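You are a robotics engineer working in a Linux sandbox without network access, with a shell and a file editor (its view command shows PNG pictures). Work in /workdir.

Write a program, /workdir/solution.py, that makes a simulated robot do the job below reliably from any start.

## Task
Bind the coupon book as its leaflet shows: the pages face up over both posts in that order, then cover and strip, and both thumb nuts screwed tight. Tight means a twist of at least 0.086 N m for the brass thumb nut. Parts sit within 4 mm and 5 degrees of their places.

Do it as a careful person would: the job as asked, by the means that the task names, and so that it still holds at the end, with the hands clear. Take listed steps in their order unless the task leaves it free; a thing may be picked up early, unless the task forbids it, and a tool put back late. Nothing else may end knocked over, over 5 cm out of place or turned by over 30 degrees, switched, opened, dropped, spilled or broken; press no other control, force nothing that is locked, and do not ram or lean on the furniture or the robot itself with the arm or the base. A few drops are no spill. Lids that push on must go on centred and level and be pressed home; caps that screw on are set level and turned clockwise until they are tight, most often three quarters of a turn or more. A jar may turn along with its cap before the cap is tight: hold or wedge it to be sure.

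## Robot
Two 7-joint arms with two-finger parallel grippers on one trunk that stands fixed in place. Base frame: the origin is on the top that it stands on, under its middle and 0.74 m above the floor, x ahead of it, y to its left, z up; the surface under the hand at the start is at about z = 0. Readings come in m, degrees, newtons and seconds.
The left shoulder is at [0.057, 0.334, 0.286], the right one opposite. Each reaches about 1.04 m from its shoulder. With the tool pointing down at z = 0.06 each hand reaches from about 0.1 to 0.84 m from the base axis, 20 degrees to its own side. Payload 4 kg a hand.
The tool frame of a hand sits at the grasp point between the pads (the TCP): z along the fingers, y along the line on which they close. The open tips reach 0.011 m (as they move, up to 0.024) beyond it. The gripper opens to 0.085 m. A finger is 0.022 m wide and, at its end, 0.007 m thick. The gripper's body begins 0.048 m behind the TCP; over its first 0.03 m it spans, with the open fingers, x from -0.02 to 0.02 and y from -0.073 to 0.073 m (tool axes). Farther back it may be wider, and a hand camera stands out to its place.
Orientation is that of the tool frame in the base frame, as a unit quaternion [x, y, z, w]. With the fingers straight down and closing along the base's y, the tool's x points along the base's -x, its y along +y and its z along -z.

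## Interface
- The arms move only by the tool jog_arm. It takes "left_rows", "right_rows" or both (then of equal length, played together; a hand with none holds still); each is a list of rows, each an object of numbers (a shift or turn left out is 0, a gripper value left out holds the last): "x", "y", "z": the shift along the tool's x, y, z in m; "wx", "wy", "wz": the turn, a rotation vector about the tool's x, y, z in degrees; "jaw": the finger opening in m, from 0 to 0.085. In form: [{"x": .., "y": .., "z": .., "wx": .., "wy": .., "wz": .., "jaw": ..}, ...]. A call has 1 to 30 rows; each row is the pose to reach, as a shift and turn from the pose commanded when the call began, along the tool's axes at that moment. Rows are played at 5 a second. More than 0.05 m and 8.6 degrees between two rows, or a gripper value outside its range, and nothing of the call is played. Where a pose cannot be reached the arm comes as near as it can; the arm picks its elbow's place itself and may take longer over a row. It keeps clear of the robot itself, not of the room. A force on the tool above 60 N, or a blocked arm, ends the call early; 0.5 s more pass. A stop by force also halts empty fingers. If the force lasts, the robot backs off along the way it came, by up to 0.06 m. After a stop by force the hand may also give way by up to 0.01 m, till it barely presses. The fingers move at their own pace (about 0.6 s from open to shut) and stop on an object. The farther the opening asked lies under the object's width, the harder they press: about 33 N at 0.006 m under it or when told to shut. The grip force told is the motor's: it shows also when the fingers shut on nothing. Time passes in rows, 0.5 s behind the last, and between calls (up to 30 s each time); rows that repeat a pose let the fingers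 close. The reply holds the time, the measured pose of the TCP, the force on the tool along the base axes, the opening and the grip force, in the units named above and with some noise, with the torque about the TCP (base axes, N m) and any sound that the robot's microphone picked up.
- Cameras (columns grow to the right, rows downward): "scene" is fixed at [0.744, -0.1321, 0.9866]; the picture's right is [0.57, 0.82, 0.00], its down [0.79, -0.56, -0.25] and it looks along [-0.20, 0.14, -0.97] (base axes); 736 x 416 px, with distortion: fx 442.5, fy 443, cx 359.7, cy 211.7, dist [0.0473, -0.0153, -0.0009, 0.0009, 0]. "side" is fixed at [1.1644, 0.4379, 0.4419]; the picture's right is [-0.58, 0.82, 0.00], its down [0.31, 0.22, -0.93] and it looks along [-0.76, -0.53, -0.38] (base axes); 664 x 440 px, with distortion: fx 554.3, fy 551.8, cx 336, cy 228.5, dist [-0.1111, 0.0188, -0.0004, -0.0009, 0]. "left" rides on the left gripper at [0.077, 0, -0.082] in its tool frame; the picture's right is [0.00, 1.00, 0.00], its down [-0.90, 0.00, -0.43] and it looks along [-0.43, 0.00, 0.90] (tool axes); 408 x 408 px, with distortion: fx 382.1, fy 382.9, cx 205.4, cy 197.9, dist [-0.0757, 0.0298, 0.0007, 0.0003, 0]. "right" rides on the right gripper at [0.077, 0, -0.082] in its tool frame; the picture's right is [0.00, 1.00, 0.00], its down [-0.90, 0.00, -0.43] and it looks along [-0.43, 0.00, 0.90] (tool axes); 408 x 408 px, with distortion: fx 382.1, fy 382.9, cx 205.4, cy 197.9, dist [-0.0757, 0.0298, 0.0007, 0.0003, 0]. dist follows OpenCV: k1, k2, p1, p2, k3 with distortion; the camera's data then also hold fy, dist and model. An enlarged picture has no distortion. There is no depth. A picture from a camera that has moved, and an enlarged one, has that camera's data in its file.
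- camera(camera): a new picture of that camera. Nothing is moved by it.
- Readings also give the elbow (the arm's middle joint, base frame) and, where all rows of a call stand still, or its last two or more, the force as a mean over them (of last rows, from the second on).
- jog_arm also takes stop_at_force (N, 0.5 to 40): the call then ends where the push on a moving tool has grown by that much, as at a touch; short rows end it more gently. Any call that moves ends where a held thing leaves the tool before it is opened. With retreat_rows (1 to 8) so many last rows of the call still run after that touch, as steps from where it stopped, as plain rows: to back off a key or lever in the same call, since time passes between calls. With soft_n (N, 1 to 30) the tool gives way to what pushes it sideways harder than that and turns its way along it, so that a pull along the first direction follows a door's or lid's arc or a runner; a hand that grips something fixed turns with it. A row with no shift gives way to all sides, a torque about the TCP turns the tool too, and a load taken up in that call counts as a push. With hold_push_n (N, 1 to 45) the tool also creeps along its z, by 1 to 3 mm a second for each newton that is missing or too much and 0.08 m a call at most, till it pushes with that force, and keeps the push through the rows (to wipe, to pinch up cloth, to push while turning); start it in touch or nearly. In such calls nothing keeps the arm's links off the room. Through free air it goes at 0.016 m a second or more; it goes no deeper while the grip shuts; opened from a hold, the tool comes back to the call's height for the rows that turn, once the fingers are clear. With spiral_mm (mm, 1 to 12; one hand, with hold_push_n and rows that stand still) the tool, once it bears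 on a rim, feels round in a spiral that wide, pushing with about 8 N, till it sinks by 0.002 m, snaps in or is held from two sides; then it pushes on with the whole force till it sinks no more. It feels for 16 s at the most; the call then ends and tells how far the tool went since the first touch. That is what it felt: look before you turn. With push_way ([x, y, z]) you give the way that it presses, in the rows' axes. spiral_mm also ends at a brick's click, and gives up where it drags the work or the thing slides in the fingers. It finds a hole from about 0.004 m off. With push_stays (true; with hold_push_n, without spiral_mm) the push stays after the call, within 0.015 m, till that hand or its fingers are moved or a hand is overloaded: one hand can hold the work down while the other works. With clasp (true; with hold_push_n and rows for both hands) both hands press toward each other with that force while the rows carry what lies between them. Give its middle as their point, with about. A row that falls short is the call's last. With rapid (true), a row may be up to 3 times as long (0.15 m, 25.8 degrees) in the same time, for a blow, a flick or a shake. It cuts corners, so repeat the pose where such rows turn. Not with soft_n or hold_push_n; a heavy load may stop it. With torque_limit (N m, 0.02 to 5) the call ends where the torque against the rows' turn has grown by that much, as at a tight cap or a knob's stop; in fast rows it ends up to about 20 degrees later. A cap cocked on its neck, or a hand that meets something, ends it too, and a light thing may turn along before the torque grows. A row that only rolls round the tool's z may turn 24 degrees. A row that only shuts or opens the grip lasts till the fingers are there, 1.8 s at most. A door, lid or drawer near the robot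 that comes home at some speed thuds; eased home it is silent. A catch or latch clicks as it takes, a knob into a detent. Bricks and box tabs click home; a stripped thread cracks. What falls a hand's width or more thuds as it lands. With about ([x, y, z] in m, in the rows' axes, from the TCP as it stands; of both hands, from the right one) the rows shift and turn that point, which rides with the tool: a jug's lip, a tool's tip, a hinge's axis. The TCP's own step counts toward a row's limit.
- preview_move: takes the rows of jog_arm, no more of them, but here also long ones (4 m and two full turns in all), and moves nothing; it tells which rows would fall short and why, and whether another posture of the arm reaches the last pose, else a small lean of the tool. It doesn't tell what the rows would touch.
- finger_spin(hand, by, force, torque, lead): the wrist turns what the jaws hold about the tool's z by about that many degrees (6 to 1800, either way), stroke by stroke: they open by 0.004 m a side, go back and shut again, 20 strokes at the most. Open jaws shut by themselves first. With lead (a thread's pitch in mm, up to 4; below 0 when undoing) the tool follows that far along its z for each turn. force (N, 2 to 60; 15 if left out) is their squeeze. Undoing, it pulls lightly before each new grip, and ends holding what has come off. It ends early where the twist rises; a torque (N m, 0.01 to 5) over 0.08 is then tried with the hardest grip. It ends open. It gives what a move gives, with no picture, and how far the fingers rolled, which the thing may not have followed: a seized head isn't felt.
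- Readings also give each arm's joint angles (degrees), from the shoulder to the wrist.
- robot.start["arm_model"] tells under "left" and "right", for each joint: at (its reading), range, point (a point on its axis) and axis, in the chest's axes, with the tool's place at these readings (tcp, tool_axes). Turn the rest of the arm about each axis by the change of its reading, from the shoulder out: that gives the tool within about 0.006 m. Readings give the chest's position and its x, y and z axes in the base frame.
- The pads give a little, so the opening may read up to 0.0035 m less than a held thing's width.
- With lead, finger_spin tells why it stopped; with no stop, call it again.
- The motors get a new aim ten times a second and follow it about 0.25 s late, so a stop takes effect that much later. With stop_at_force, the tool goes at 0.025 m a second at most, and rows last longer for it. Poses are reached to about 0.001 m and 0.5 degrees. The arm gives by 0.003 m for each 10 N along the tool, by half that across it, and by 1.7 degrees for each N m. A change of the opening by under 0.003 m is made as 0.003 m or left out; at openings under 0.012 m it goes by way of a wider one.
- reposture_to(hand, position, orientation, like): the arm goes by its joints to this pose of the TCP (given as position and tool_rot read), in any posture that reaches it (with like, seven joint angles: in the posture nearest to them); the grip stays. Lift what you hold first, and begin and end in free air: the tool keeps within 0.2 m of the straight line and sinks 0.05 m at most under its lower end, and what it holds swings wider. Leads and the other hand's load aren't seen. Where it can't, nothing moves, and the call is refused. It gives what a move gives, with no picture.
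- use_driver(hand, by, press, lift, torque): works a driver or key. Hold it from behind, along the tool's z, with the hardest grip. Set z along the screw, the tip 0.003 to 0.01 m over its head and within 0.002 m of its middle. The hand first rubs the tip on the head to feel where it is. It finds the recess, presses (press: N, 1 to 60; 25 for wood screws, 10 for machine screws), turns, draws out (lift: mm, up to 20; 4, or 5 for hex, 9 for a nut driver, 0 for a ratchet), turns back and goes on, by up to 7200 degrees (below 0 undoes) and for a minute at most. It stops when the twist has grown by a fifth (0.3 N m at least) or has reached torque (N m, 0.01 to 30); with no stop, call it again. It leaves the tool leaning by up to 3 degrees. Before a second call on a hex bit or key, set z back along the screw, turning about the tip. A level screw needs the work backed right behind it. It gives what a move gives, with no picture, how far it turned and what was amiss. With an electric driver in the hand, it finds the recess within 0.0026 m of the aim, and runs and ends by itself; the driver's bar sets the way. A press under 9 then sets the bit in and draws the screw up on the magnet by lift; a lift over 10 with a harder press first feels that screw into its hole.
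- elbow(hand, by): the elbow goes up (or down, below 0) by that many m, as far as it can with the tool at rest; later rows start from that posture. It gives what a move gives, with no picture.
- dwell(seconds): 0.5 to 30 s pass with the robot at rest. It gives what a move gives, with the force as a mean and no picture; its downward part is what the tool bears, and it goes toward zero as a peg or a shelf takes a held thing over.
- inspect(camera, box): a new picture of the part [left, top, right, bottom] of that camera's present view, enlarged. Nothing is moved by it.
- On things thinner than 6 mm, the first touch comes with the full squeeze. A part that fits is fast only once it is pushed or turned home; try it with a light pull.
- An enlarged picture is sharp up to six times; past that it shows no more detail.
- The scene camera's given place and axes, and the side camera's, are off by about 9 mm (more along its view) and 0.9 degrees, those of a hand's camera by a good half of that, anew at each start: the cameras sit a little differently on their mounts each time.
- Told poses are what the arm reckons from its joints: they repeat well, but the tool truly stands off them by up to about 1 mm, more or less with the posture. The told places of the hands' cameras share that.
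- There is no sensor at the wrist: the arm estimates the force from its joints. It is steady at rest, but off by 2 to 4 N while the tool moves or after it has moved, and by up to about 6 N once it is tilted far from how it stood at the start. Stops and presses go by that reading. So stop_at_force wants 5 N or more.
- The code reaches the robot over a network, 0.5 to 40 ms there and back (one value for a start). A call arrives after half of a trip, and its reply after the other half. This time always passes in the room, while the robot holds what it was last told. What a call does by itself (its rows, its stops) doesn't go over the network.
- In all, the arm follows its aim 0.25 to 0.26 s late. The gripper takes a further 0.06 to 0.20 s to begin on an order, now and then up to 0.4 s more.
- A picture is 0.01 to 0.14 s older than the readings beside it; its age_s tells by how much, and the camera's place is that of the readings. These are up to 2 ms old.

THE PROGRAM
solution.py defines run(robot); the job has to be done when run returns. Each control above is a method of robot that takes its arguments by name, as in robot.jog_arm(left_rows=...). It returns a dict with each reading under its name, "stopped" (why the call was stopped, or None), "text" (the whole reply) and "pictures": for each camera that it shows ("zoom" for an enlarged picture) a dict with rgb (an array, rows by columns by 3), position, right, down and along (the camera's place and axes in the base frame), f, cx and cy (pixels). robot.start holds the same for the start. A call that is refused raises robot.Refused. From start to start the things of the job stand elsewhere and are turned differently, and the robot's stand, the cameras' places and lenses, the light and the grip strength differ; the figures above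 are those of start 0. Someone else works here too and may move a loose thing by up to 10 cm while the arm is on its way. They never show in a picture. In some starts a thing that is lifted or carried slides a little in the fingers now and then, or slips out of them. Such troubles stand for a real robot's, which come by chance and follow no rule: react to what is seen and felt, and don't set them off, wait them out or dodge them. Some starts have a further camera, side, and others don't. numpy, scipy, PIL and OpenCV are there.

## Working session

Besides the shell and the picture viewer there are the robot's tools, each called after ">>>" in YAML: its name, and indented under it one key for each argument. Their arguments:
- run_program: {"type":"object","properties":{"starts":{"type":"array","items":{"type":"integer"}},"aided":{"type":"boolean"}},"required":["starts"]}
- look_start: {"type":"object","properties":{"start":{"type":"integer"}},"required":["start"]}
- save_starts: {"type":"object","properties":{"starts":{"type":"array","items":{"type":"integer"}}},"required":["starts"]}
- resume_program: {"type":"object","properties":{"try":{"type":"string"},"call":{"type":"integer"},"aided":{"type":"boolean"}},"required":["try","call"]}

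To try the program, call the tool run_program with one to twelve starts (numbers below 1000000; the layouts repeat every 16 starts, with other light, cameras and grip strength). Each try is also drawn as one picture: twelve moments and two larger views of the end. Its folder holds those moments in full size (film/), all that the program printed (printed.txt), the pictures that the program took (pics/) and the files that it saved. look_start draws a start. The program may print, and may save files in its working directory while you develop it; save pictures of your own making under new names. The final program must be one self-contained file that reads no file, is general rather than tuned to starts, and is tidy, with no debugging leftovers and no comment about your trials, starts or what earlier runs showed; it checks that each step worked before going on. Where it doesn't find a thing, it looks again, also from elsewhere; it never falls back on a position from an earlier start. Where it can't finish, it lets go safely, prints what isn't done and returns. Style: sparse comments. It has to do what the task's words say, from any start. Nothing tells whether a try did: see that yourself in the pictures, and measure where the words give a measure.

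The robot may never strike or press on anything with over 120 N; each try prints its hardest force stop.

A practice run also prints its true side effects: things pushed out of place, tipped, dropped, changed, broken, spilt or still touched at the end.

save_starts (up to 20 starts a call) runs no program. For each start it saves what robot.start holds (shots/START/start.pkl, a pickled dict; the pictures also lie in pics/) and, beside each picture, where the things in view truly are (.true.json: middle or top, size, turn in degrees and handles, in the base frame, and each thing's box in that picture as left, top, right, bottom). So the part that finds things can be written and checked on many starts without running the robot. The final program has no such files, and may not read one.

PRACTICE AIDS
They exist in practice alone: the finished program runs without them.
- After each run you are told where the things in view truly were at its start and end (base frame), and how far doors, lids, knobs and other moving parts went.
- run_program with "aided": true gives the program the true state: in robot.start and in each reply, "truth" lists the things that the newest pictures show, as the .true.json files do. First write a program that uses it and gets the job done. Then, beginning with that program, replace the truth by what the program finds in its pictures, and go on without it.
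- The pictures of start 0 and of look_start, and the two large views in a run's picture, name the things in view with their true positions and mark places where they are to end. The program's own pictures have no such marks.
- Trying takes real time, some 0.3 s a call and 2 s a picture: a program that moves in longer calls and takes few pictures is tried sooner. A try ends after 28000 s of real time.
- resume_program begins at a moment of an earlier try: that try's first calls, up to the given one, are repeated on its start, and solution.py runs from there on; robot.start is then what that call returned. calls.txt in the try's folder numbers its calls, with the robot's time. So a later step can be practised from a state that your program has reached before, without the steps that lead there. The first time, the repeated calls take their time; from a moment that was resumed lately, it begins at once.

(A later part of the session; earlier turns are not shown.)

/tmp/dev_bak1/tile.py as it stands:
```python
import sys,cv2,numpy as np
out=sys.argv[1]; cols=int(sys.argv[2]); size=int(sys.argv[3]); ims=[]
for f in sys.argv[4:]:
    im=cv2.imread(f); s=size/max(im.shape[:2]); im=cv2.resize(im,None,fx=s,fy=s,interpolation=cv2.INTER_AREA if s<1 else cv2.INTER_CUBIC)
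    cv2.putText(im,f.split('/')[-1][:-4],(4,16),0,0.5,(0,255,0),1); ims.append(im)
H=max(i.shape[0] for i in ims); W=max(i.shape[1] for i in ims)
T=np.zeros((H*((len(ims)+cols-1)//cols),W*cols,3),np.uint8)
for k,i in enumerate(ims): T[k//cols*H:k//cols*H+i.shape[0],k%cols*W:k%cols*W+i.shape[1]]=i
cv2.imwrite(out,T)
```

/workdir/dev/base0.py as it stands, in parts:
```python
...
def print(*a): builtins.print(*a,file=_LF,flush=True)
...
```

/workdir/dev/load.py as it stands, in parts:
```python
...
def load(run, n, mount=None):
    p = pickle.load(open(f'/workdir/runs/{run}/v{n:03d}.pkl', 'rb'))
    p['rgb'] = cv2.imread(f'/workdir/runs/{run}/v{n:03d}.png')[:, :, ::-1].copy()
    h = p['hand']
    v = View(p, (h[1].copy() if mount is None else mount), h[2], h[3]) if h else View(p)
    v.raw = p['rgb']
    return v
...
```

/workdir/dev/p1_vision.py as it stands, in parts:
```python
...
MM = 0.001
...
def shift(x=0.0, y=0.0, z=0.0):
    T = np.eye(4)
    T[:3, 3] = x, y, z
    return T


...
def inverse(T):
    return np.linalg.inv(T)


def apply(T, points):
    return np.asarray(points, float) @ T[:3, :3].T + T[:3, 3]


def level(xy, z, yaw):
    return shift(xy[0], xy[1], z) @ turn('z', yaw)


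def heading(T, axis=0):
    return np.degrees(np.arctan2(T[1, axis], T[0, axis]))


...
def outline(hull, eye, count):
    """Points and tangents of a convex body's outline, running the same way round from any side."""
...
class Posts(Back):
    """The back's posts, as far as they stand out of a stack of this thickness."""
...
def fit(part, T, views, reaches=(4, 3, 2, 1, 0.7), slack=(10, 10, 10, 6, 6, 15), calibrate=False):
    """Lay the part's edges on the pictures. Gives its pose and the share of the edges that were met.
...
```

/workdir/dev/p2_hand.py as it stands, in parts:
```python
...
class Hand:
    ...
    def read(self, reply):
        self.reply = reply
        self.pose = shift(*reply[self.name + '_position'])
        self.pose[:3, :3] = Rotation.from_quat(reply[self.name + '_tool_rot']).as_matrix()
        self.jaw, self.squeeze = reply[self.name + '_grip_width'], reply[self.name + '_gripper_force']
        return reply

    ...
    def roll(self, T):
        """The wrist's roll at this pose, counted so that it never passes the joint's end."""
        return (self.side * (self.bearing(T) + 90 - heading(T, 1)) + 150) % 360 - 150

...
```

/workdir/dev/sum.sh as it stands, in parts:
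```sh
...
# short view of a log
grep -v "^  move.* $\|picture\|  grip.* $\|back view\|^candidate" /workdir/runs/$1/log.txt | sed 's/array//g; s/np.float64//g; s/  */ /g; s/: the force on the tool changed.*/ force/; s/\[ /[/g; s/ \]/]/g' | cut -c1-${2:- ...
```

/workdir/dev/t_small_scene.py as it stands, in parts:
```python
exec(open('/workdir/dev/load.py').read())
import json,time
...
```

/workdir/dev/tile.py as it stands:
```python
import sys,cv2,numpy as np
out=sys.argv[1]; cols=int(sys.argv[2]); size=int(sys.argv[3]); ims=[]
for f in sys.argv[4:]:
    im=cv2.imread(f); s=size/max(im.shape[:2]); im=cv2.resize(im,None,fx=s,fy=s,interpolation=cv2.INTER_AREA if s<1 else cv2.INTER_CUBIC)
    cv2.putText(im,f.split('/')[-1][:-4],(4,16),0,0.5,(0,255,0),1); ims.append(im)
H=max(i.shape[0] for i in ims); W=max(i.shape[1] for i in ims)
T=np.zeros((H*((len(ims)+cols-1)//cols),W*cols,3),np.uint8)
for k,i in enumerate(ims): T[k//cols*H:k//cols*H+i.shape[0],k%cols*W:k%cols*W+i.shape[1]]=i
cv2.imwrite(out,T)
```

View /tmp/a.png

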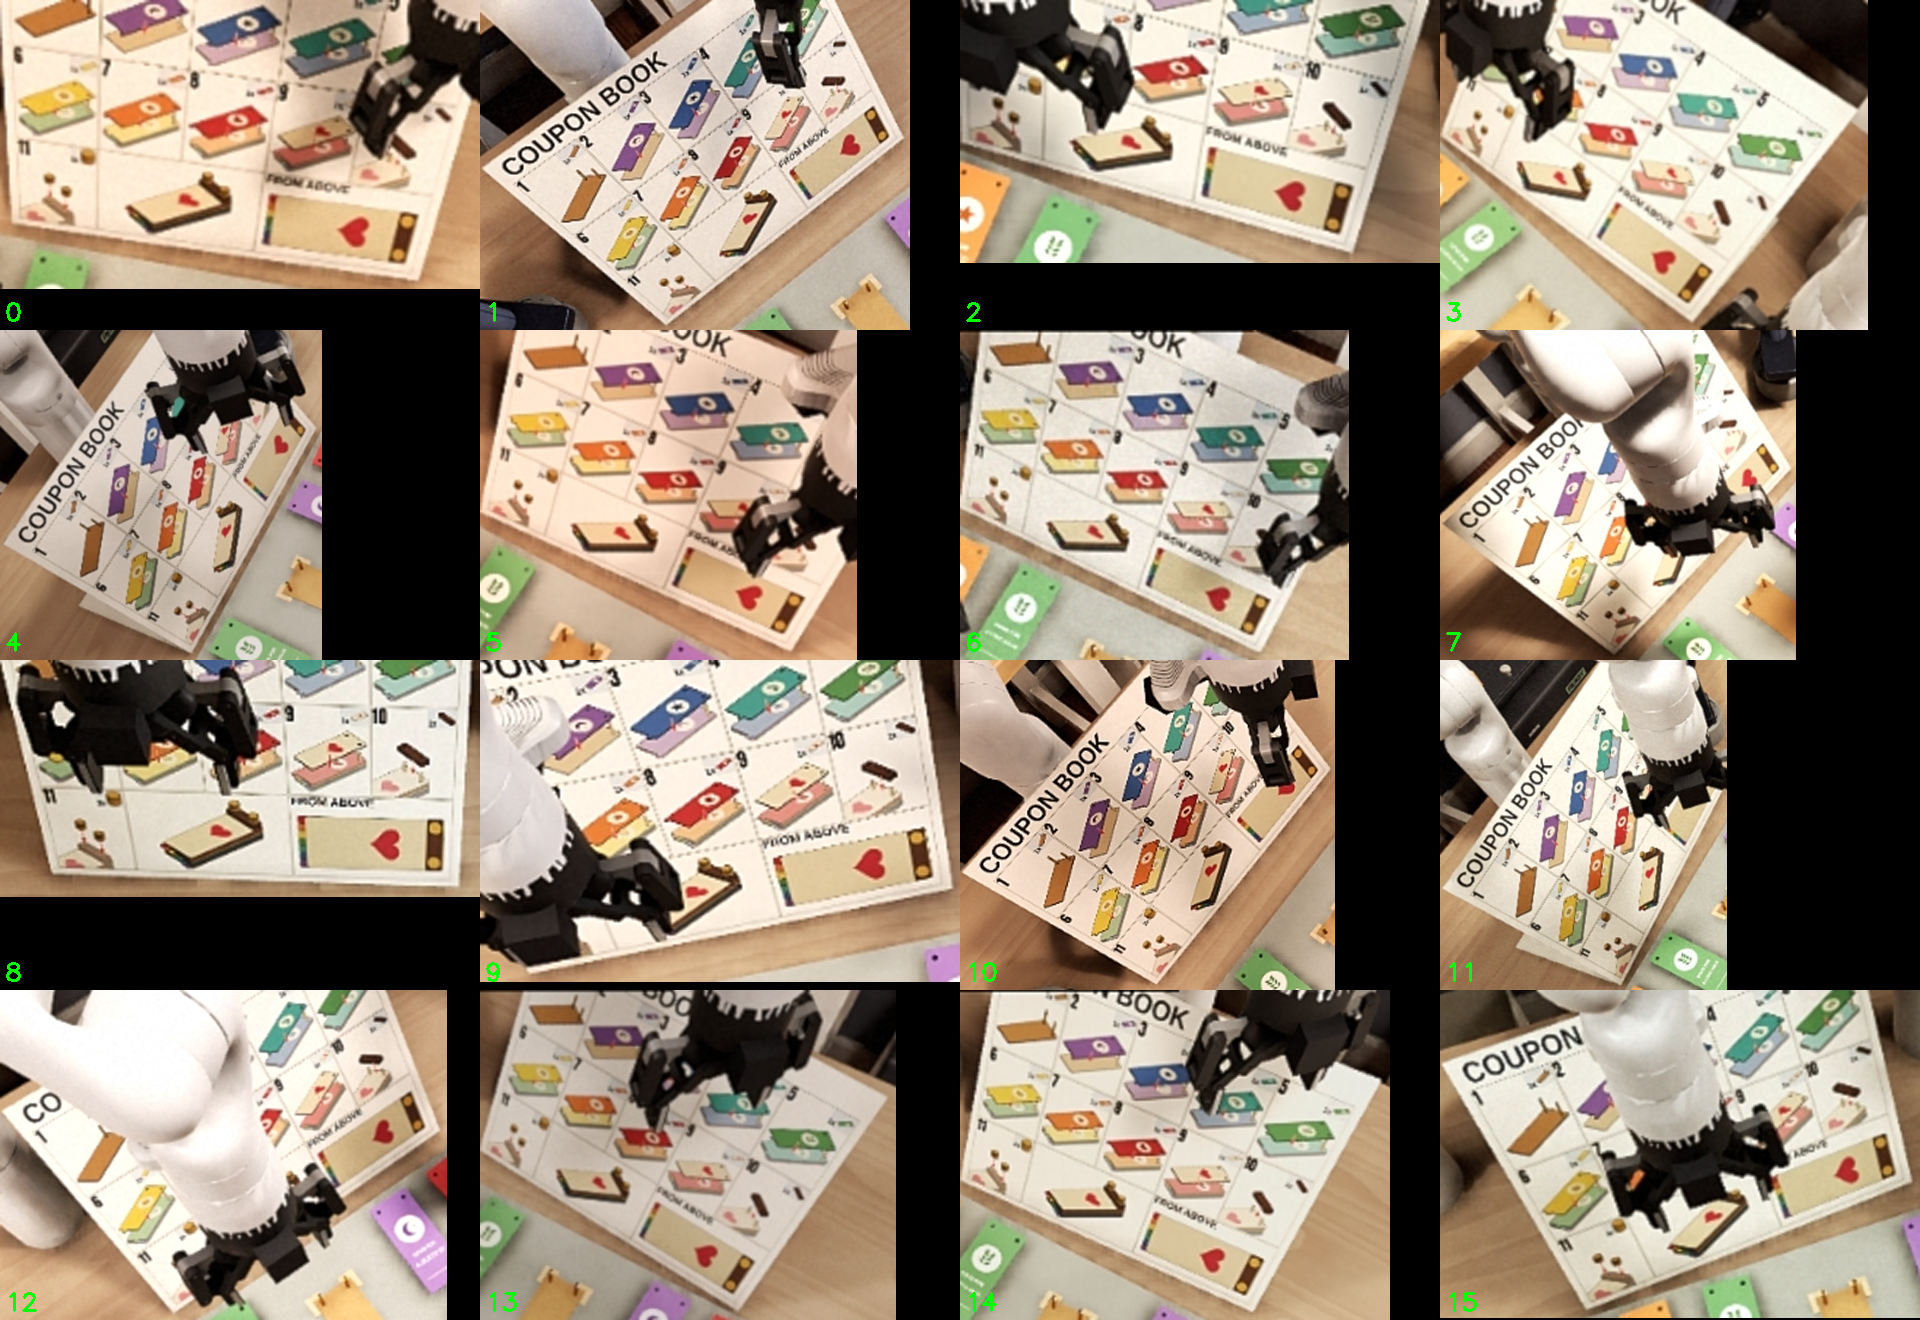

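```bash
cd /workdir && grep -n "picture\|held nut\|sunk\|pull\|^posts\|grasp nut\|still there\|fit nut\| grip" runs/018_start19/log.txt | sed 's/  */ /g' | awk '/fit nut/{f=1} f' | head -42 | cut -c1-150; grep -n -B3 "posts None" runs/018_start21/log.txt | cut -c1-120
```

```text
355:fit nut [622.95 34.71 15.37] 90.151 2.798 [0.83 0.42 0.62 0.61 0.39 0.39 0.59 0.83 0.42 0.61 0.61 0.41 0.39 0.59]
357:grasp nut [622.95 34.71 37.22] 135.037 0.0 room 9.365 roll 17.092 of 105
359: picture 76
360:still there [-0.28 0.32 0.73] 0.849
363: grip 0.011 -> 0.015 18.5 [0.2, -0.9, 0.6] 
366: picture 77
367:held nut [-0.48 0.07 21.64] [ 3.33 0.12 134.78] 0.95 (0, 0, 0) was [ 0.03 0. 21.64]
368:posts [-0.38 -0.3 0.01] 0.79 (0, 0)
373:sunk 0.802
375: picture 78
378: picture 79
380:pull 0.335
389: grip 0.023 -> 0.023 0.0 [-0.4, 0.8, -0.2] 
392: picture 80
396: picture 81
399: picture 82
401: picture 83
402:fit nut [439.26 410.14 14.65] 88.846 0.455 [0.86 0.47 0.63 0.37 0.37 0.45 0.64 0.86 0.47 0.63 0.53 0.41 0.45 0.64]
404:grasp nut [439.26 410.14 36.51] -179.963 0.0 room 8.652 roll 11.228 of 105
406: picture 84
407:still there [-0.13 -0.02 0.67] 0.877
410: grip 0.011 -> 0.015 18.9 [-0.3, 0.2, -0.9] 
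413: picture 85
414:held nut [-0.21 -0.04 21.75] [ 0.66 0.05 -179.18] 0.987 (0, 0, 0) was [ 0.42 0. 21.75]
415:posts [-0.57 -0.1 0.09] 0.781 (0, 0)
420:sunk 4.041
422: picture 86
425: picture 87
427:pull 3.384
429: grip 0.025 -> 0.025 0.1 [-0.4, 0.3, -1.1] 
432: picture 88
449: picture 89
453: picture 90
454: picture 91
455: picture 92
461: picture 93
464: picture 94
466: picture 95
467:fit nut [557.06 164.8 15.34] 89.841 1.427 [0.87 0.41 0.6 0.6 0.39 0.42 0.62 0.86 0.42 0.6 0.46 0.4 0.41 0.63]
469:grasp nut [557.06 164.8 37.19] 150.037 0.0 room 9.337 roll 11.27 of 105
471: picture 96
472:still there [-0.24 0.09 0.19] 0.878
282-  picture 59
283-  picture 60
284-held red page [-31.07  -0.04  12.44] [ 0.53 -0.56  0.03] 0.89 (0, 0, 0) was [-31.93   0.    14.1 ]
285:posts None 0.4 (0, -1.5)
--
360-  picture 73
361-  picture 74
362-held cover [-45.57   0.04  14.62] [ 0.07 -0.18  0.09] 0.943 (0, 0, 0) was [-45.16   0.    14.36]
363:posts None 0.4 (0, -1.5)
```

```bash
cd /workdir && sed -n 364,374p runs/018_start19/log.txt | sed 's/  */ /g'| cut -c1-170; sed -n 411,421p runs/018_start19/log.txt | sed 's/  */ /g'| cut -c1-170; python3 dev/tile.py /tmp/a.png 3 520 runs/018_start19/v077.png runs/018_start19/v078.png runs/018_start19/v085.png runs/018_start19/v086.png runs/018_start21/v073.png runs/018_start21/v059.png
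```

```text
 move left [622.67 35.03 52.22] miss [-0.38 -0.42 -0.52] [-0.18 -0.42 -0.06] F [-0.2, -0.3, -1.6] jaw 0.015 17.9 q [ 9. 68. -52. 58. -130. -74. -8.] 504.8 
 move left [391.24 118.49 86.62] miss [ 0.79 -1.44 1.03] [ 0.17 -0.34 -0.48] F [-0.3, -0.7, -1.3] jaw 0.015 18.2 q [ 3. 38. -45. 114. -138. -44. -73.] 508.9 
 picture 77
held nut [-0.48 0.07 21.64] [ 3.33 0.12 134.78] 0.95 (0, 0, 0) was [ 0.03 0. 21.64]
posts [-0.38 -0.3 0.01] 0.79 (0, 0)
 move left [379.01 118.68 80.6 ] miss [-0.41 -0.52 0. ] [ 0.1 -0.61 -0.48] F [0.5, -0.7, -0.8] jaw 0.015 17.7 q [ 4. 38. -44. 117. -137. -42. -75.] 512.0 
 move left [379.01 118.68 77.6 ] miss [-0.5 0.48 0.02] [ 0.1 -0.61 -0.48] F [-0.3, 0.3, -1.3] jaw 0.015 17.7 q [ 5. 38. -44. 117. -137. -42. -76.] 512.7 
 move left [379.01 118.68 75.1 ] miss [ 0.2 -0.43 0.48] [ 0.1 -0.61 -0.48] F [0.1, -0.2, -1.2] jaw 0.015 17.9 q [ 5. 38. -44. 117. -136. -42. -76.] 513.5 
 move left [379.01 118.68 65.6 ] miss [0.4 0.76 6.2 ] [ 0.1 -0.61 -0.48] F [-0.1, -0.6, 0.6] jaw 0.015 17.9 q [ 5. 39. -43. 117. -136. -41. -76.] 516.1 stopped in row 11 
sunk 0.802
 move left [379.2 117.8 71.8] miss [ 0.1 -0. -0. ] [-0. -0. -0.] F [0.0, -0.4, 0.4] jaw 0.015 17.5 q [ 5. 39. -43. 117. -136. -41. -76.] 516.9 
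 move left [439.13 410.12 51.51] miss [ 0.37 -0.28 -0.11] [-0.23 0.11 -0.38] F [-0.2, -0.1, -0.7] jaw 0.015 19.3 q [ -42. 43. -44. 116. -133. -40. -32.] 562.6 
 move left [392.56 118.82 86.75] miss [-0.46 -0.37 0.46] [-0.19 0.41 -0.38] F [-0.7, 0.2, -0.9] jaw 0.015 18.8 q [ 1. 38. -45. 113. -141. -44. -69.] 567.1 
 picture 85
held nut [-0.21 -0.04 21.75] [ 0.66 0.05 -179.18] 0.987 (0, 0, 0) was [ 0.42 0. 21.75]
posts [-0.57 -0.1 0.09] 0.781 (0, 0)
 move left [380.56 118.94 80.84] miss [ 0.14 -0.07 0.66] [ 0.08 0.08 -0.38] F [0.6, 0.2, -1.7] jaw 0.015 18.2 q [ 2. 38. -44. 115. -141. -43. -71.] 570.0 
 move left [380.56 118.94 77.84] miss [ 0.45 0.24 -0.94] [ 0.08 -0.03 -0.38] F [-0.1, -1.1, -0.9] jaw 0.015 18.8 q [ 3. 39. -44. 115. -140. -42. -71.] 570.8 
 move left [380.56 118.94 75.34] miss [-0.46 -0.56 0.25] [ 0.08 0.08 -0.38] F [0.3, 0.1, -1.3] jaw 0.015 18.7 q [ 3. 39. -44. 115. -140. -42. -72.] 571.5 
 move left [380.56 118.94 65.84] miss [-0.07 0.53 2.96] [ 0.08 0.08 -0.38] F [-0.4, 0.1, -0.6] jaw 0.015 18.3 q [ 4. 40. -43. 116. -139. -41. -72.] 575.1 stopped in row 1
sunk 4.041
 move left [380.5 118.4 68.8] miss [0. 0. 0.] [ 0. 0. -0.] F [-0.4, 0.0, -0.7] jaw 0.015 18.9 q [ 4. 40. -43. 116. -139. -41. -72.] 575.8 
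```

View /tmp/a.png

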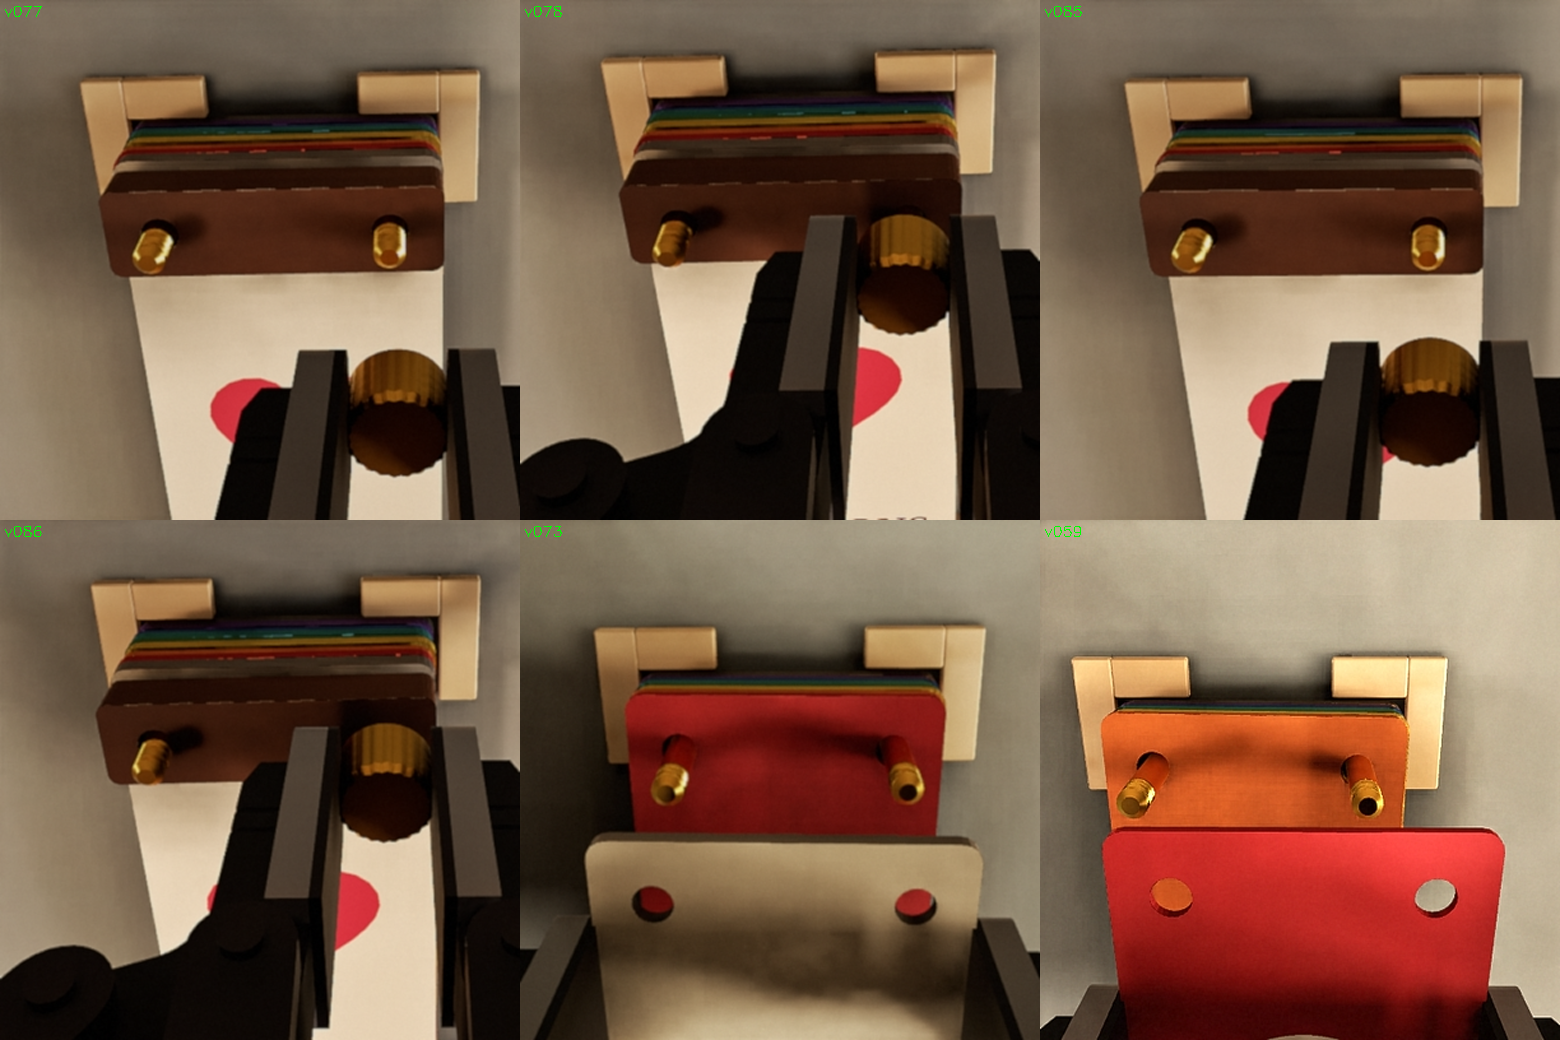

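```bash
cd /workdir && cat > /tmp/t.py <<'E'
exec(open('/workdir/dev/load.py').read())
import re
def cases(run):
    pics=[];books={};stack=0
    for line in open(f'/workdir/runs/{run}/log.txt'):
        nums=[float(x) for x in re.findall(r'-?\d+\.?\d*(?:e-?\d+)?',line)]
        if line.startswith('  picture'): pics.append(int(nums[0]))
        if line.startswith('mount'): books[line.split()[1]]=level(np.array(nums[6:8])*MM,0.0105,nums[9])
        if line.startswith('held'): part=line.split()[1]
        if line.startswith('posts') and part!='nut':
            names=['purple','blue','teal','green','yellow','orange','red','cover','strip']
            k=names.index(part); st=(2*k if k<8 else 17)*MM
            n=pics[-1] if part=='strip' else pics[-2]
            yield n,part,st,books,line
class Top(Posts):
    def __init__(s,stack,keep):
        super().__init__(stack); s.keep=keep
    def edges(s,eye,pixel):
        pairs=[outline(h,eye,80) for h in s.hulls]
        pairs=[(p[p[:,2]>s.tips[0,2]-s.keep],t[p[:,2]>s.tips[0,2]-s.keep]) for p,t in pairs]
        pairs += [(hull[-24::2], np.roll(hull[-24::2], -1, 0) - np.roll(hull[-24::2], 1, 0)) for hull in s.hulls]
        return np.vstack([p for p,_ in pairs]),np.vstack([t for _,t in pairs])
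for run in ('018_start19','018_start18','018_start21'):
    for n,part,st,books,line in cases(run):
        v=load(run,n); p=pickle.load(open(f'/workdir/runs/{run}/v{n:03d}.pkl','rb')); B=books[p['hand'][0]].copy()
        if run.endswith('21') and n>62: B=level(books['left'][:2,3]+np.array([-4.87,-8.58])*MM,0.0105,heading(books['left'])-1.018)
        out=[]
        for P in (Posts(st),Top(st,8*MM)):
            res=[]
            for x in (-3,-1.5,0,1.5,3):
              for y in (-3,-1.5,0,1.5,3):
                T,m=fit(P,B@shift(x*MM,y*MM),[v],reaches=(1.5,1.2,1,0.7,0.5,0.4),slack=(1.5,1.5,0.7,0.3,0.1,1))
                res.append((m,(apply(inverse(B),apply(T,P.tips))-P.tips).mean(0)*1000))
            res.sort(key=lambda r:-r[0]); b=res[0]
            near=sum(np.hypot(*(r[1]-b[1])[:2])<0.7 for r in res)
            far=max([r[0] for r in res if np.hypot(*(r[1]-b[1])[:2])>=0.9]+[0])
            out.append(f'{b[0]:.2f} {b[1]} n={near} false={far:.2f}')
        print(run[-2:],n,part.ljust(7),' | '.join(out))
E
python3 /tmp/t.py
```

```text
19 14 purple  0.60 [-0.11 -0.12  0.04] n=4 false=0.25 | 0.67 [ 0.09 -0.04  0.28] n=2 false=0.50
19 20 blue    0.69 [-0.19 -0.1  -0.  ] n=4 false=0.40 | 0.79 [-0.16 -0.09  0.14] n=2 false=0.55
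19 26 teal    0.72 [-0.03 -0.14  0.41] n=6 false=0.32 | 0.81 [-0.17 -0.13  0.13] n=3 false=0.50
19 32 green   0.71 [-0.22 -0.35  0.31] n=3 false=0.34 | 0.85 [-0.28 -0.35  0.31] n=4 false=0.50
19 38 yellow  0.63 [-0.46  0.08  0.28] n=4 false=0.28 | 0.79 [-0.48  0.12  0.32] n=3 false=0.49
19 44 orange  0.74 [-0.59 -0.09 -0.03] n=3 false=0.45 | 0.85 [-0.59 -0.08 -0.05] n=4 false=0.39
19 50 red     0.59 [-0.43 -0.1   0.1 ] n=3 false=0.34 | 0.67 [-0.35 -0.12  0.22] n=3 false=0.51
19 56 cover   0.56 [-0.4  -0.03  0.2 ] n=4 false=0.28 | 0.71 [-0.37 -0.    0.34] n=3 false=0.49
19 67 strip   0.68 [-0.32 -0.09  0.06] n=4 false=0.37 | 0.72 [-0.36 -0.07 -0.02] n=4 false=0.49
18 16 purple  0.58 [-0.15 -0.13 -0.07] n=5 false=0.26 | 0.66 [-0.13 -0.13 -0.16] n=3 false=0.38
18 22 blue    0.76 [-0.58 -0.13 -0.18] n=3 false=0.35 | 0.87 [-0.58 -0.11 -0.19] n=2 false=0.53
18 28 teal    0.58 [-0.83 -0.44 -0.18] n=4 false=0.30 | 0.75 [-0.68 -0.41 -0.12] n=4 false=0.41
18 34 green   0.60 [-0.79 -0.48 -0.32] n=3 false=0.38 | 0.79 [-0.75 -0.46 -0.27] n=4 false=0.36
18 40 yellow  0.62 [-0.62 -0.35  0.13] n=4 false=0.43 | 0.77 [-0.66 -0.35 -0.02] n=2 false=0.39
18 47 orange  0.70 [-0.23 -0.   -0.01] n=2 false=0.42 | 0.82 [-0.23 -0.   -0.01] n=2 false=0.37
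18 53 red     0.57 [-0.6  -0.42 -0.14] n=1 false=0.41 | 0.66 [-0.6  -0.43 -0.36] n=1 false=0.45
18 59 cover   0.58 [-0.63 -0.2   0.  ] n=1 false=0.44 | 0.70 [-0.59 -0.19  0.05] n=3 false=0.43
18 70 strip   0.63 [-0.8  -0.4  -0.26] n=4 false=0.43 | 0.71 [-0.71 -0.4  -0.39] n=3 false=0.42
21 14 purple  0.66 [-0.03  0.05  0.2 ] n=3 false=0.29 | 0.82 [-0.05  0.05  0.2 ] n=3 false=0.48
21 20 blue    0.76 [ 0.1  -0.77  0.2 ] n=5 false=0.36 | 0.87 [ 0.04 -0.73  0.08] n=4 false=0.43
21 28 teal    0.78 [ 0.05 -0.62  0.11] n=4 false=0.34 | 0.89 [-0.05 -0.6   0.16] n=4 false=0.46
21 34 green   0.79 [-0.15 -0.32  0.06] n=2 false=0.43 | 0.91 [-0.14 -0.33  0.17] n=2 false=0.50
21 40 yellow  0.78 [-0.28 -0.48  0.22] n=4 false=0.35 | 0.91 [-0.3  -0.48  0.19] n=4 false=0.47
21 46 orange  0.76 [-0.47 -0.66 -0.13] n=4 false=0.31 | 0.82 [-0.44 -0.67 -0.11] n=3 false=0.46
21 59 red     0.20 [-2.6   3.45 -0.  ] n=1 false=0.15 | 0.29 [-1.66  3.65  0.3 ] n=1 false=0.27
21 64 red     0.72 [-1.06 -0.07  0.15] n=3 false=0.44 | 0.86 [-1.08 -0.06  0.1 ] n=2 false=0.43
21 73 cover   0.55 [-1.83 -0.62  0.39] n=3 false=0.38 | 0.77 [-1.83 -0.62  0.42] n=3 false=0.36
21 76 cover   0.59 [-1.74 -0.78  0.18] n=3 false=0.42 | 0.79 [-1.74 -0.78  0.18] n=3 false=0.44
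21 92 strip   0.67 [-1.18 -1.01  0.04] n=1 false=0.53 | 0.69 [-1.06 -1.    0.14] n=3 false=0.43
```

```bash
cd /workdir && python3 - <<'E'
p=open('/tmp/t.py').read()
p=p.replace("for P in (Posts(st),Top(st,8*MM)):","for P in (Posts(25*MM),Posts(26.5*MM),Top(st,7*MM)):").replace("(-3,-1.5,0,1.5,3)","(-2,-1,0,1,2)").replace("('018_start19','018_start18','018_start21')","('018_start31','018_start18','018_start21')").replace("f'{b[0]:.2f} {b[1]} n=","f'{b[0]:.2f} {b[1][:2]} n=")
open('/tmp/t.py','w').write(p)
E
time python3 /tmp/t.py
```

```text
31 14 purple  0.63 [-0.09  0.29] n=5 false=0.37 | 0.69 [-0.18  0.38] n=6 false=0.37 | 0.72 [-0.09  0.29] n=5 false=0.46
31 20 blue    0.74 [-0.47 -0.16] n=5 false=0.39 | 0.82 [-0.48 -0.15] n=5 false=0.40 | 0.83 [-0.49 -0.15] n=6 false=0.46
31 26 teal    0.65 [-0.57  0.15] n=8 false=0.41 | 0.78 [-0.51  0.15] n=8 false=0.42 | 0.78 [-0.56  0.15] n=8 false=0.49
31 32 green   0.66 [-0.64  0.04] n=6 false=0.41 | 0.75 [-0.68  0.07] n=7 false=0.39 | 0.74 [-0.64  0.05] n=7 false=0.45
31 38 yellow  0.66 [-0.59  0.13] n=8 false=0.39 | 0.77 [-0.51  0.1 ] n=9 false=0.39 | 0.80 [-0.66  0.16] n=10 false=0.44
31 44 orange  0.76 [-0.54 -0.11] n=7 false=0.35 | 0.78 [-0.54 -0.11] n=8 false=0.39 | 0.83 [-0.56 -0.11] n=7 false=0.40
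31 50 red     0.65 [-0.62  0.23] n=7 false=0.39 | 0.75 [-0.69  0.27] n=6 false=0.35 | 0.74 [-0.63  0.23] n=8 false=0.42
31 56 cover   0.59 [-0.41 -0.22] n=7 false=0.37 | 0.73 [-0.17 -0.31] n=9 false=0.39 | 0.72 [-0.44 -0.24] n=9 false=0.40
31 89 strip   0.72 [-0.56 -0.42] n=4 false=0.42 | 0.77 [-0.45 -0.41] n=7 false=0.42 | 0.81 [-0.37 -0.4 ] n=6 false=0.49
18 16 purple  0.60 [-0.12 -0.07] n=5 false=0.31 | 0.63 [-0.14 -0.14] n=6 false=0.37 | 0.66 [-0.12 -0.12] n=6 false=0.40
18 22 blue    0.76 [-0.55 -0.1 ] n=5 false=0.46 | 0.86 [-0.56 -0.12] n=6 false=0.51 | 0.87 [-0.56 -0.12] n=5 false=0.54
18 28 teal    0.66 [-0.78 -0.37] n=6 false=0.37 | 0.77 [-0.79 -0.4 ] n=6 false=0.41 | 0.75 [-0.72 -0.4 ] n=6 false=0.44
18 34 green   0.67 [-0.73 -0.45] n=6 false=0.34 | 0.78 [-0.78 -0.45] n=6 false=0.39 | 0.79 [-0.75 -0.46] n=6 false=0.38
18 40 yellow  0.68 [-0.64 -0.33] n=6 false=0.37 | 0.75 [-0.61 -0.34] n=6 false=0.40 | 0.78 [-0.66 -0.35] n=6 false=0.43
18 47 orange  0.77 [-0.24 -0.  ] n=8 false=0.36 | 0.73 [-0.22 -0.01] n=8 false=0.27 | 0.82 [-0.23 -0.  ] n=10 false=0.33
18 53 red     0.60 [-0.61 -0.4 ] n=4 false=0.36 | 0.65 [-0.57 -0.41] n=4 false=0.40 | 0.65 [-0.6  -0.41] n=3 false=0.44
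18 59 cover   0.66 [-0.6 -0.2] n=6 false=0.35 | 0.68 [-0.32 -0.28] n=6 false=0.39 | 0.69 [-0.61 -0.19] n=5 false=0.47
18 70 strip   0.60 [-0.85 -0.43] n=7 false=0.38 | 0.68 [-0.71 -0.4 ] n=8 false=0.43 | 0.71 [-0.75 -0.39] n=7 false=0.42
21 14 purple  0.72 [-0.03  0.05] n=6 false=0.38 | 0.82 [-0.02  0.04] n=5 false=0.42 | 0.80 [-0.05  0.05] n=5 false=0.49
21 20 blue    0.75 [ 0.05 -0.74] n=5 false=0.37 | 0.87 [ 0.11 -0.71] n=5 false=0.44 | 0.87 [ 0.05 -0.73] n=6 false=0.44
21 28 teal    0.75 [-0.02 -0.6 ] n=6 false=0.42 | 0.83 [-0.03 -0.59] n=6 false=0.41 | 0.89 [-0.03 -0.6 ] n=6 false=0.48
21 34 green   0.78 [-0.12 -0.33] n=6 false=0.42 | 0.88 [-0.14 -0.31] n=5 false=0.43 | 0.91 [-0.14 -0.33] n=5 false=0.48
21 40 yellow  0.78 [-0.29 -0.48] n=6 false=0.39 | 0.90 [-0.29 -0.47] n=6 false=0.39 | 0.91 [-0.31 -0.48] n=6 false=0.46
21 46 orange  0.72 [-0.46 -0.71] n=7 false=0.35 | 0.77 [-0.44 -0.66] n=8 false=0.37 | 0.82 [-0.44 -0.68] n=7 false=0.45
21 59 red     0.21 [ 1.41 -0.27] n=3 false=0.19 | 0.21 [ 1.41 -0.25] n=4 false=0.16 | 0.25 [ 1.33 -0.19] n=3 false=0.20
21 64 red     0.76 [-1.06 -0.07] n=6 false=0.36 | 0.88 [-1.06 -0.07] n=4 false=0.38 | 0.86 [-1.08 -0.07] n=5 false=0.43
21 73 cover   0.65 [-1.83 -0.62] n=4 false=0.34 | 0.77 [-1.72 -0.65] n=5 false=0.37 | 0.77 [-1.8  -0.62] n=3 false=0.38
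21 76 cover   0.71 [-1.79 -0.77] n=3 false=0.33 | 0.76 [-1.51 -0.84] n=6 false=0.36 | 0.79 [-1.73 -0.79] n=3 false=0.45
21 92 strip   0.62 [-1.13 -0.99] n=5 false=0.41 | 0.71 [-1.14 -1.02] n=6 false=0.42 | 0.69 [-1.06 -0.99] n=6 false=0.48
real	0m56.905s
user	0m56.908s
sys	0m0.140s
```

```bash
cd /workdir && grep -n -A42 "stopped.*the hel" runs/018_start20/log.txt | sed 's/np.float64//g; s/array//g; s/  */ /g' | cut -c1-190; echo; grep -n -A32 -m1 "stopped.*the hel" runs/018_start21/log.txt | sed 's/np.float64//g; s/array//g; s/  */ /g' | cut -c1-190
```

```text
118: move left [428.41 -66.21 74.38] miss [ 0.66 0.39 10.01] [-0.1 -0.03 0.13] F [0.4, -0.7, 2.8] jaw 0.053 0.0 q [ 25. 52. -41. 83. -143. -59. -120.] 196.6 stopped in row 19 (left hand): th
119- move left [473.57 -21.2 130. ] miss [-0.04 -0.19 0.2 ] [-0.36 -0.03 -0.04] F [1.2, -1.8, 1.1] jaw 0.085 0.1 q [ 17. 48. -44. 80. -145. -65. -111.] 198.2 
120- picture 26
121-book None
122- move left [375.94 192.21 130. ] miss [-0.16 -0.45 -0.6 ] [-0.16 -0.2 -0.32] F [2.9, -2.9, 2.2] jaw 0.085 0.0 q [ -14. 29. -50. 119. -149. -46. -103.] 202.0 
123- picture 27
124- move left [360. 470. 380.] miss [-0.02 -0.54 -0.2 ] [-0.09 -0.13 0.04] F [2.0, -0.7, 1.5] jaw 0.085 0.0 q [ -77. 7. -58. 89. -174. -87. -1.] 210.2 
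125- picture 28
126-candidate teal page 0.76 [452.63 -22.12 16. ] -132.0
127-candidate teal page 0.51 [504.63 29.88 16. ] 42.0
128- move right [473.57 -21.2 200. ] miss [-1.1 -1.11 0.1 ] [ 0.32 0.13 -0.04] F [0.7, 1.5, -0.7] jaw 0.085 0.0 q [ 6. 47. -61. 80. -140. -76. -23.] 216.1 
129- move right [452.63 -22.12 130. ] miss [-0.87 -1.15 0.09] [ 0.35 -0.22 -0.1 ] F [0.3, 0.8, -1.5] jaw 0.085 0.1 q [ 6. 50. -58. 89. -135. -66. -26.] 217.7 
130- picture 29
131-sheet teal page 0.86 [452.22 -22.88 16.95] -132.277 0.29 0.881
132-grasp teal page [423.47 -54.35 37.71] -132.203 15.087 room -0.489 roll 10.375 of 9
133- move right [420.61 -57.38 53.16] miss [-0.89 -2.52 0.38] [0.38 0.04 0.05] F [0.6, 0.8, -1.4] jaw 0.067 0.0 q [ 2. 45. -48. 119. -108. -30. -54.] 221.2 
134- picture 30
135-still there [-0.42 -0.3 -0.21] 0.905
136- move right [423.55 -54.13 35.04] miss [ 0.08 0.09 -0.17] [ 0.32 -0.11 0.05] F [1.0, -0.7, -0.6] jaw 0.067 0.1 q [ 4. 47. -45. 119. -104. -29. -57.] 225.7 
137- move right [423.06 -54.65 37.71] miss [-0.02 0.56 0.31] [ 0.28 -0.01 0.06] F [1.5, -1.4, -1.2] jaw 0.067 0.1 q [ 4. 47. -46. 119. -104. -29. -56.] 226.5 
138- grip 0.053 -> 0.056 17.7 [1.0, -1.9, -0.6] 
139- move right [423.06 -54.65 52.71] miss [-0.13 0.34 0.13] [ 0.28 -0.01 0.06] F [2.7, 0.1, -0.7] jaw 0.056 17.5 q [ 2. 45. -48. 118. -108. -30. -53.] 229.0 
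140- move right [430.8 -63.77 81.21] miss [0.41 1.36 0.31] [ 0.63 -0.16 -0.03] F [1.3, 1.1, -1.0] jaw 0.055 19.6 q [ -3. 44. -53. 116. -117. -34. -45.] 230.9 
141- picture 31
142- picture 32
143-held teal page [-35.8 0.44 31.77] [ 0.98 15.12 -0.02] 0.859 (0, 0, 0) was [-35.04 0. 31.35]
144-posts [-0.37 0.29 -0.03 -0.44 0.29 -0.05] 0.762 (0, 0)
145- move right [422.72 -73.33 75.28] miss [-0.1 -0.95 -0.18] [0.25 0.09 0.03] F [2.7, 1.0, -1.1] jaw 0.055 20.0 q [ -4. 43. -52. 119. -113. -32. -49.] 233.9 
146- move right [422.72 -73.33 72.28] miss [-0.78 0.09 0.34] [ 0.18 -0.06 0.04] F [2.6, 0.1, -1.9] jaw 0.056 20.0 q [ -3. 43. -52. 119. -113. -32. -49.] 234.7 
147- move right [422.72 -73.33 69.78] miss [ 0.89 0.12 -0.53] [ 0.18 -0.06 0.04] F [2.5, 0.6, -1.5] jaw 0.056 20.0 q [ -3. 44. -52. 119. -112. -31. -49.] 235.4 
148- move right [422.72 -73.33 39.93] miss [-0.36 -0.52 -0.56] [ 0.18 -0.06 0.04] F [1.1, 0.4, -0.6] jaw 0.055 20.3 q [ 1. 46. -45. 121. -104. -27. -57.] 239.2 
149- picture 33
150-held teal page [-35.65 0.52 31.53] [ 0.81 15.17 0.05] 0.861 (0, 0, 0) was [-35.8 0.44 31.77]
151-sunk 27.405 holes [-0.58 0.08]
152- grip 0.066 -> 0.066 0.1 [1.2, 0.4, -0.5] 
153- move right [418.45 -78.28 64.06] miss [-0.36 0.12 -0.06] [0.25 0.09 0.03] F [3.3, 2.1, -2.7] jaw 0.066 0.1 q [ -2. 43. -50. 121. -110. -29. -51.] 243.0 
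154- move right [430.63 -63.67 85. ] miss [-0.45 -0.99 -0.51] [ 0.34 -0.23 0.11] F [1.2, 0.1, -1.1] jaw 0.085 0.1 q [ 2. 50. -56. 101. -131. -58. -32.] 244.7 
155- picture 34
156-seated teal page [-0.67 -0.64 0. -0.66 -0.64 0.03] -0.015 0.107 [0.87 0.87 0.87] True
157-candidate green page 0.77 [ 504.63 -170.12 16. ] -138.0
158- move right [ 504.63 -170.12 130. ] miss [-0.17 0.89 -0.39] [0.47 0.06 0.2 ] F [0.7, -0.3, -2.2] jaw 0.085 0.1 q [ -15. 49. -61. 95. -134. -65. -16.] 249.2 
159- picture 35
160-sheet green page 0.86 [ 501.32 -169.46 18.81] -137.61 0.117 0.876

244: move left [432.01 63.55 73.72] miss [-0.78 -0.88 11.58] [-0.02 -0.36 -0.06] F [0.6, -0.3, 1.0] jaw 0.053 0.0 q [ 2. 50. -56. 100. -132. -58. -32.] 348.1 stopped in row 18 (left hand): t
245- move left [473.22 22.16 130. ] miss [-0.18 0.13 0.5 ] [-0.15 -0.06 -0.28] F [-1.7, -0.5, -1.6] jaw 0.085 0.0 q [ 6. 51. -57. 86. -135. -68. -26.] 349.6 
246- picture 52
247-sheet orange page 0.55 [497.31 -17.8 21.59] -47.054 5.981 0.202
248-sheet orange page 0.55 [500.71 -21.54 20.82] -46.029 2.713 0.166
249-sheet orange page 0.55 [494.14 -12.42 31.03] -45.392 4.011 0.2
250-book None
251- move left [568.2 237.44 130. ] miss [-0.32 -0.05 0. ] [-0.11 0.04 -0.07] F [-1.2, -2.7, 1.2] jaw 0.085 0.1 q [ -20. 52. -59. 86. -134. -69. -4.] 353.6 
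252- picture 53
253- move left [360. 470. 380.] miss [ 0.23 -0.34 0.3 ] [-0.07 -0.25 -0.08] F [-0.5, -2.1, 0.5] jaw 0.085 0.1 q [ -80. 8. -62. 89. -173. -88. -2.] 361.3 
254- picture 54
255-candidate red page 0.67 [456.3 75.11 16. ] 150.0
256-candidate red page 0.5 [528.3 35.11 16. ] -30.0
257- move left [473.22 22.16 200. ] miss [-0.46 0.41 -0.5 ] [ 0.17 -0.19 -0.02] F [-0.2, -0.7, 1.6] jaw 0.085 0.1 q [ 6. 47. -61. 80. -139. -77. -23.] 367.0 
258- move left [456.3 75.11 130. ] miss [-0.84 0.15 -0.1 ] [ 0.19 -0.17 -0.27] F [-0.3, -1.1, 0.2] jaw 0.085 0.0 q [ 0. 46. -56. 95. -138. -62. -38.] 368.7 
259- picture 55
260-sheet red page 0.73 [472.41 68.65 22.67] 146.628 6.486 0.353
261-sheet red page 0.73 [476.15 67.53 13.08] 146.757 3.626 0.358
262-sheet red page 0.73 [468.37 69.18 30.92] 147.185 6.779 0.445
263- move left [522.72 38.21 130. ] miss [ 0.18 -0.17 0. ] [-0.02 -0.11 -0.29] F [-2.2, -1.1, -0.4] jaw 0.085 0.2 q [ -0. 69. -83. 78. -112. -88. 120.] 375.3 
264- move left [528.3 35.11 130. ] miss [-0.23 -0.22 -0.4 ] [ 0.08 -0.14 0.09] F [-1.8, -0.4, 0.5] jaw 0.085 0.1 q [ 0. 70. -84. 77. -111. -89. 134.] 376.4 
265- picture 56
266-sheet red page 0.6 [429.77 91.71 26.78] -29.131 11.412 0.398
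267-sheet red page 0.6 [418.03 105.96 6.06] -32.612 9.433 0.381
268-sheet red page 0.6 [435.62 90.29 37.53] -31.35 15.637 0.633
269- move left [435.62 90.29 130. ] miss [ 0.37 0.38 -0.1 ] [-0. 0. -0.08] F [-0.3, -1.3, -0.7] jaw 0.085 0.0 q [ -9. 66. -88. 100. -114. -84. 122.] 379.7 
270- picture 57
271-sheet red page 0.61 [467.91 71.17 30.74] 149.013 18.856 0.872
272-grasp red page [445.65 87.98 51.54] 149.013 18.856 room 10.034 roll -4.466 of 10
273- move left [449.13 89.11 89.78] miss [-0.38 -0.18 0.28] [ 0.26 -0.13 -0.06] F [-1.6, -1.3, 0.2] jaw 0.067 0.0 q [ 0. 58. -55. 83. -144. -76. -11.] 386.7 
274- move left [450.73 88.97 66.68] miss [-0.34 -0.09 -0.26] [-0.04 -0.16 0.06] F [-1.2, -1.5, 1.0] jaw 0.067 0.1 q [ -2. 59. -52. 85. -149. -69. -23.] 388.2 
275- picture 58
276-still there [ 0.15 -0.64 1.14] 0.844
```

```bash
cd /workdir && sed -n 276,300p runs/018_start21/log.txt | sed 's/np.float64//g; s/array//g; s/  */ /g' | cut -c1-190; python3 dev/tile.py /tmp/a.png 4 450 runs/018_start21/v051.png runs/018_start21/v052.png runs/018_start21/v055.png runs/018_start21/v056.png runs/018_start21/v057.png runs/018_start21/v058.png runs/018_start21/v060.png runs/018_start20/v029.png
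```

```text
still there [ 0.15 -0.64 1.14] 0.844
 move left [444.93 87.17 48.93] miss [-0.15 0.16 -0.1 ] [ 0.01 -0.06 -0.05] F [0.4, -1.6, 2.1] jaw 0.067 0.2 q [ -2. 60. -51. 86. -148. -66. -24.] 391.8 
 move left [445.8 87.34 51.54] miss [0.03 0.29 0.32] [ 0.01 -0.06 -0.05] F [-0.5, -2.0, 0.3] jaw 0.067 0.0 q [ -2. 60. -52. 86. -148. -66. -24.] 392.6 
 grip 0.053 -> 0.056 19.0 [-0.5, -2.0, 0.3] 
 move left [445.8 87.34 66.54] miss [0.24 0.28 0.38] [ 0.01 -0.06 -0.05] F [-0.8, -1.7, -0.9] jaw 0.056 19.2 q [ -2. 59. -52. 86. -149. -68. -24.] 395.0 
 move left [437.9 57.48 74.08] miss [ 0.2 0.19 -0.08] [ 0.09 0.02 -0.32] F [-0.3, -1.5, 2.0] jaw 0.056 19.0 q [ 6. 49. -50. 100. -134. -54. -30.] 397.5 
 picture 59
 picture 60
held red page [-31.07 -0.04 12.44] [ 0.53 -0.56 0.03] 0.89 (0, 0, 0) was [-31.93 0. 14.1 ]
posts None 0.4 (0, -1.5)
 move left [437.9 57.48 85. ] miss [-0.3 0.13 0.2 ] [ 0.14 0.13 -0.21] F [0.4, -1.3, -1.1] jaw 0.056 18.7 q [ 5. 48. -51. 99. -135. -55. -29.] 399.6 
lay 0 [544.95 257.92 30.95] 138.159 32.979
 move left [544.95 257.92 85. ] miss [ 0.35 -0.29 -0.2 ] [ 0.15 0.07 -0.25] F [-1.3, -2.3, 0.4] jaw 0.056 19.2 q [ -21. 51. -52. 94. -134. -59. -4.] 402.7 
 preview every row is in reach
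 move left [544.95 257.92 42.95] miss [0.46 0.28 0.06] [ 0.08 -0.05 -0. ] F [-0.8, 0.5, 1.1] jaw 0.056 19.0 q [ -19. 54. -48. 96. -130. -54. -8.] 403.8 
 move left [544.95 257.92 24.95] miss [ 0.39 -0.11 7.75] [-0.05 0.25 0. ] F [-0.2, -0.7, 3.3] jaw 0.056 19.2 q [ -19. 55. -48. 97. -128. -52. -9.] 407.3 stopped in row 10 (left hand): the fo
 move left [545.2 257.6 33.1] miss [-0.07 -0.07 -0.4 ] [0.04 0.11 0. ] F [0.2, -0.8, 2.8] jaw 0.056 19.6 q [ -19. 55. -47. 97. -128. -52. -9.] 408.1 
 grip 0.064 -> 0.065 0.1 [-0.1, -0.7, 1.4] 
 move left [544.95 257.92 85. ] miss [ 0.55 -0.07 -0.2 ] [ 0.05 -0.51 0. ] F [-0.9, -2.7, 0.9] jaw 0.065 0.1 q [ -21. 51. -52. 93. -134. -59. -4.] 410.9 
 move left [473.22 22.16 130. ] miss [ 0.46 0.2 -1.1 ] [ 0.04 -0.51 0.08] F [-0.4, -0.5, -0.5] jaw 0.085 0.0 q [ 9. 49. -52. 85. -139. -66. -24.] 413.4 
 picture 61
sheet orange page 0.77 [447.1 34.76 23.57] 134.084 1.373 0.76
book (([-4.87, -8.58]), (-1.017803688115083))
 move left [568.2 237.44 130. ] miss [ 0.32 -0.67 -0.4 ] [-0.13 -0.32 0.13] F [-0.6, -2.7, -0.1] jaw 0.085 0.0 q [ -19. 50. -55. 85. -137. -67. 1.] 417.2 
 picture 62
```

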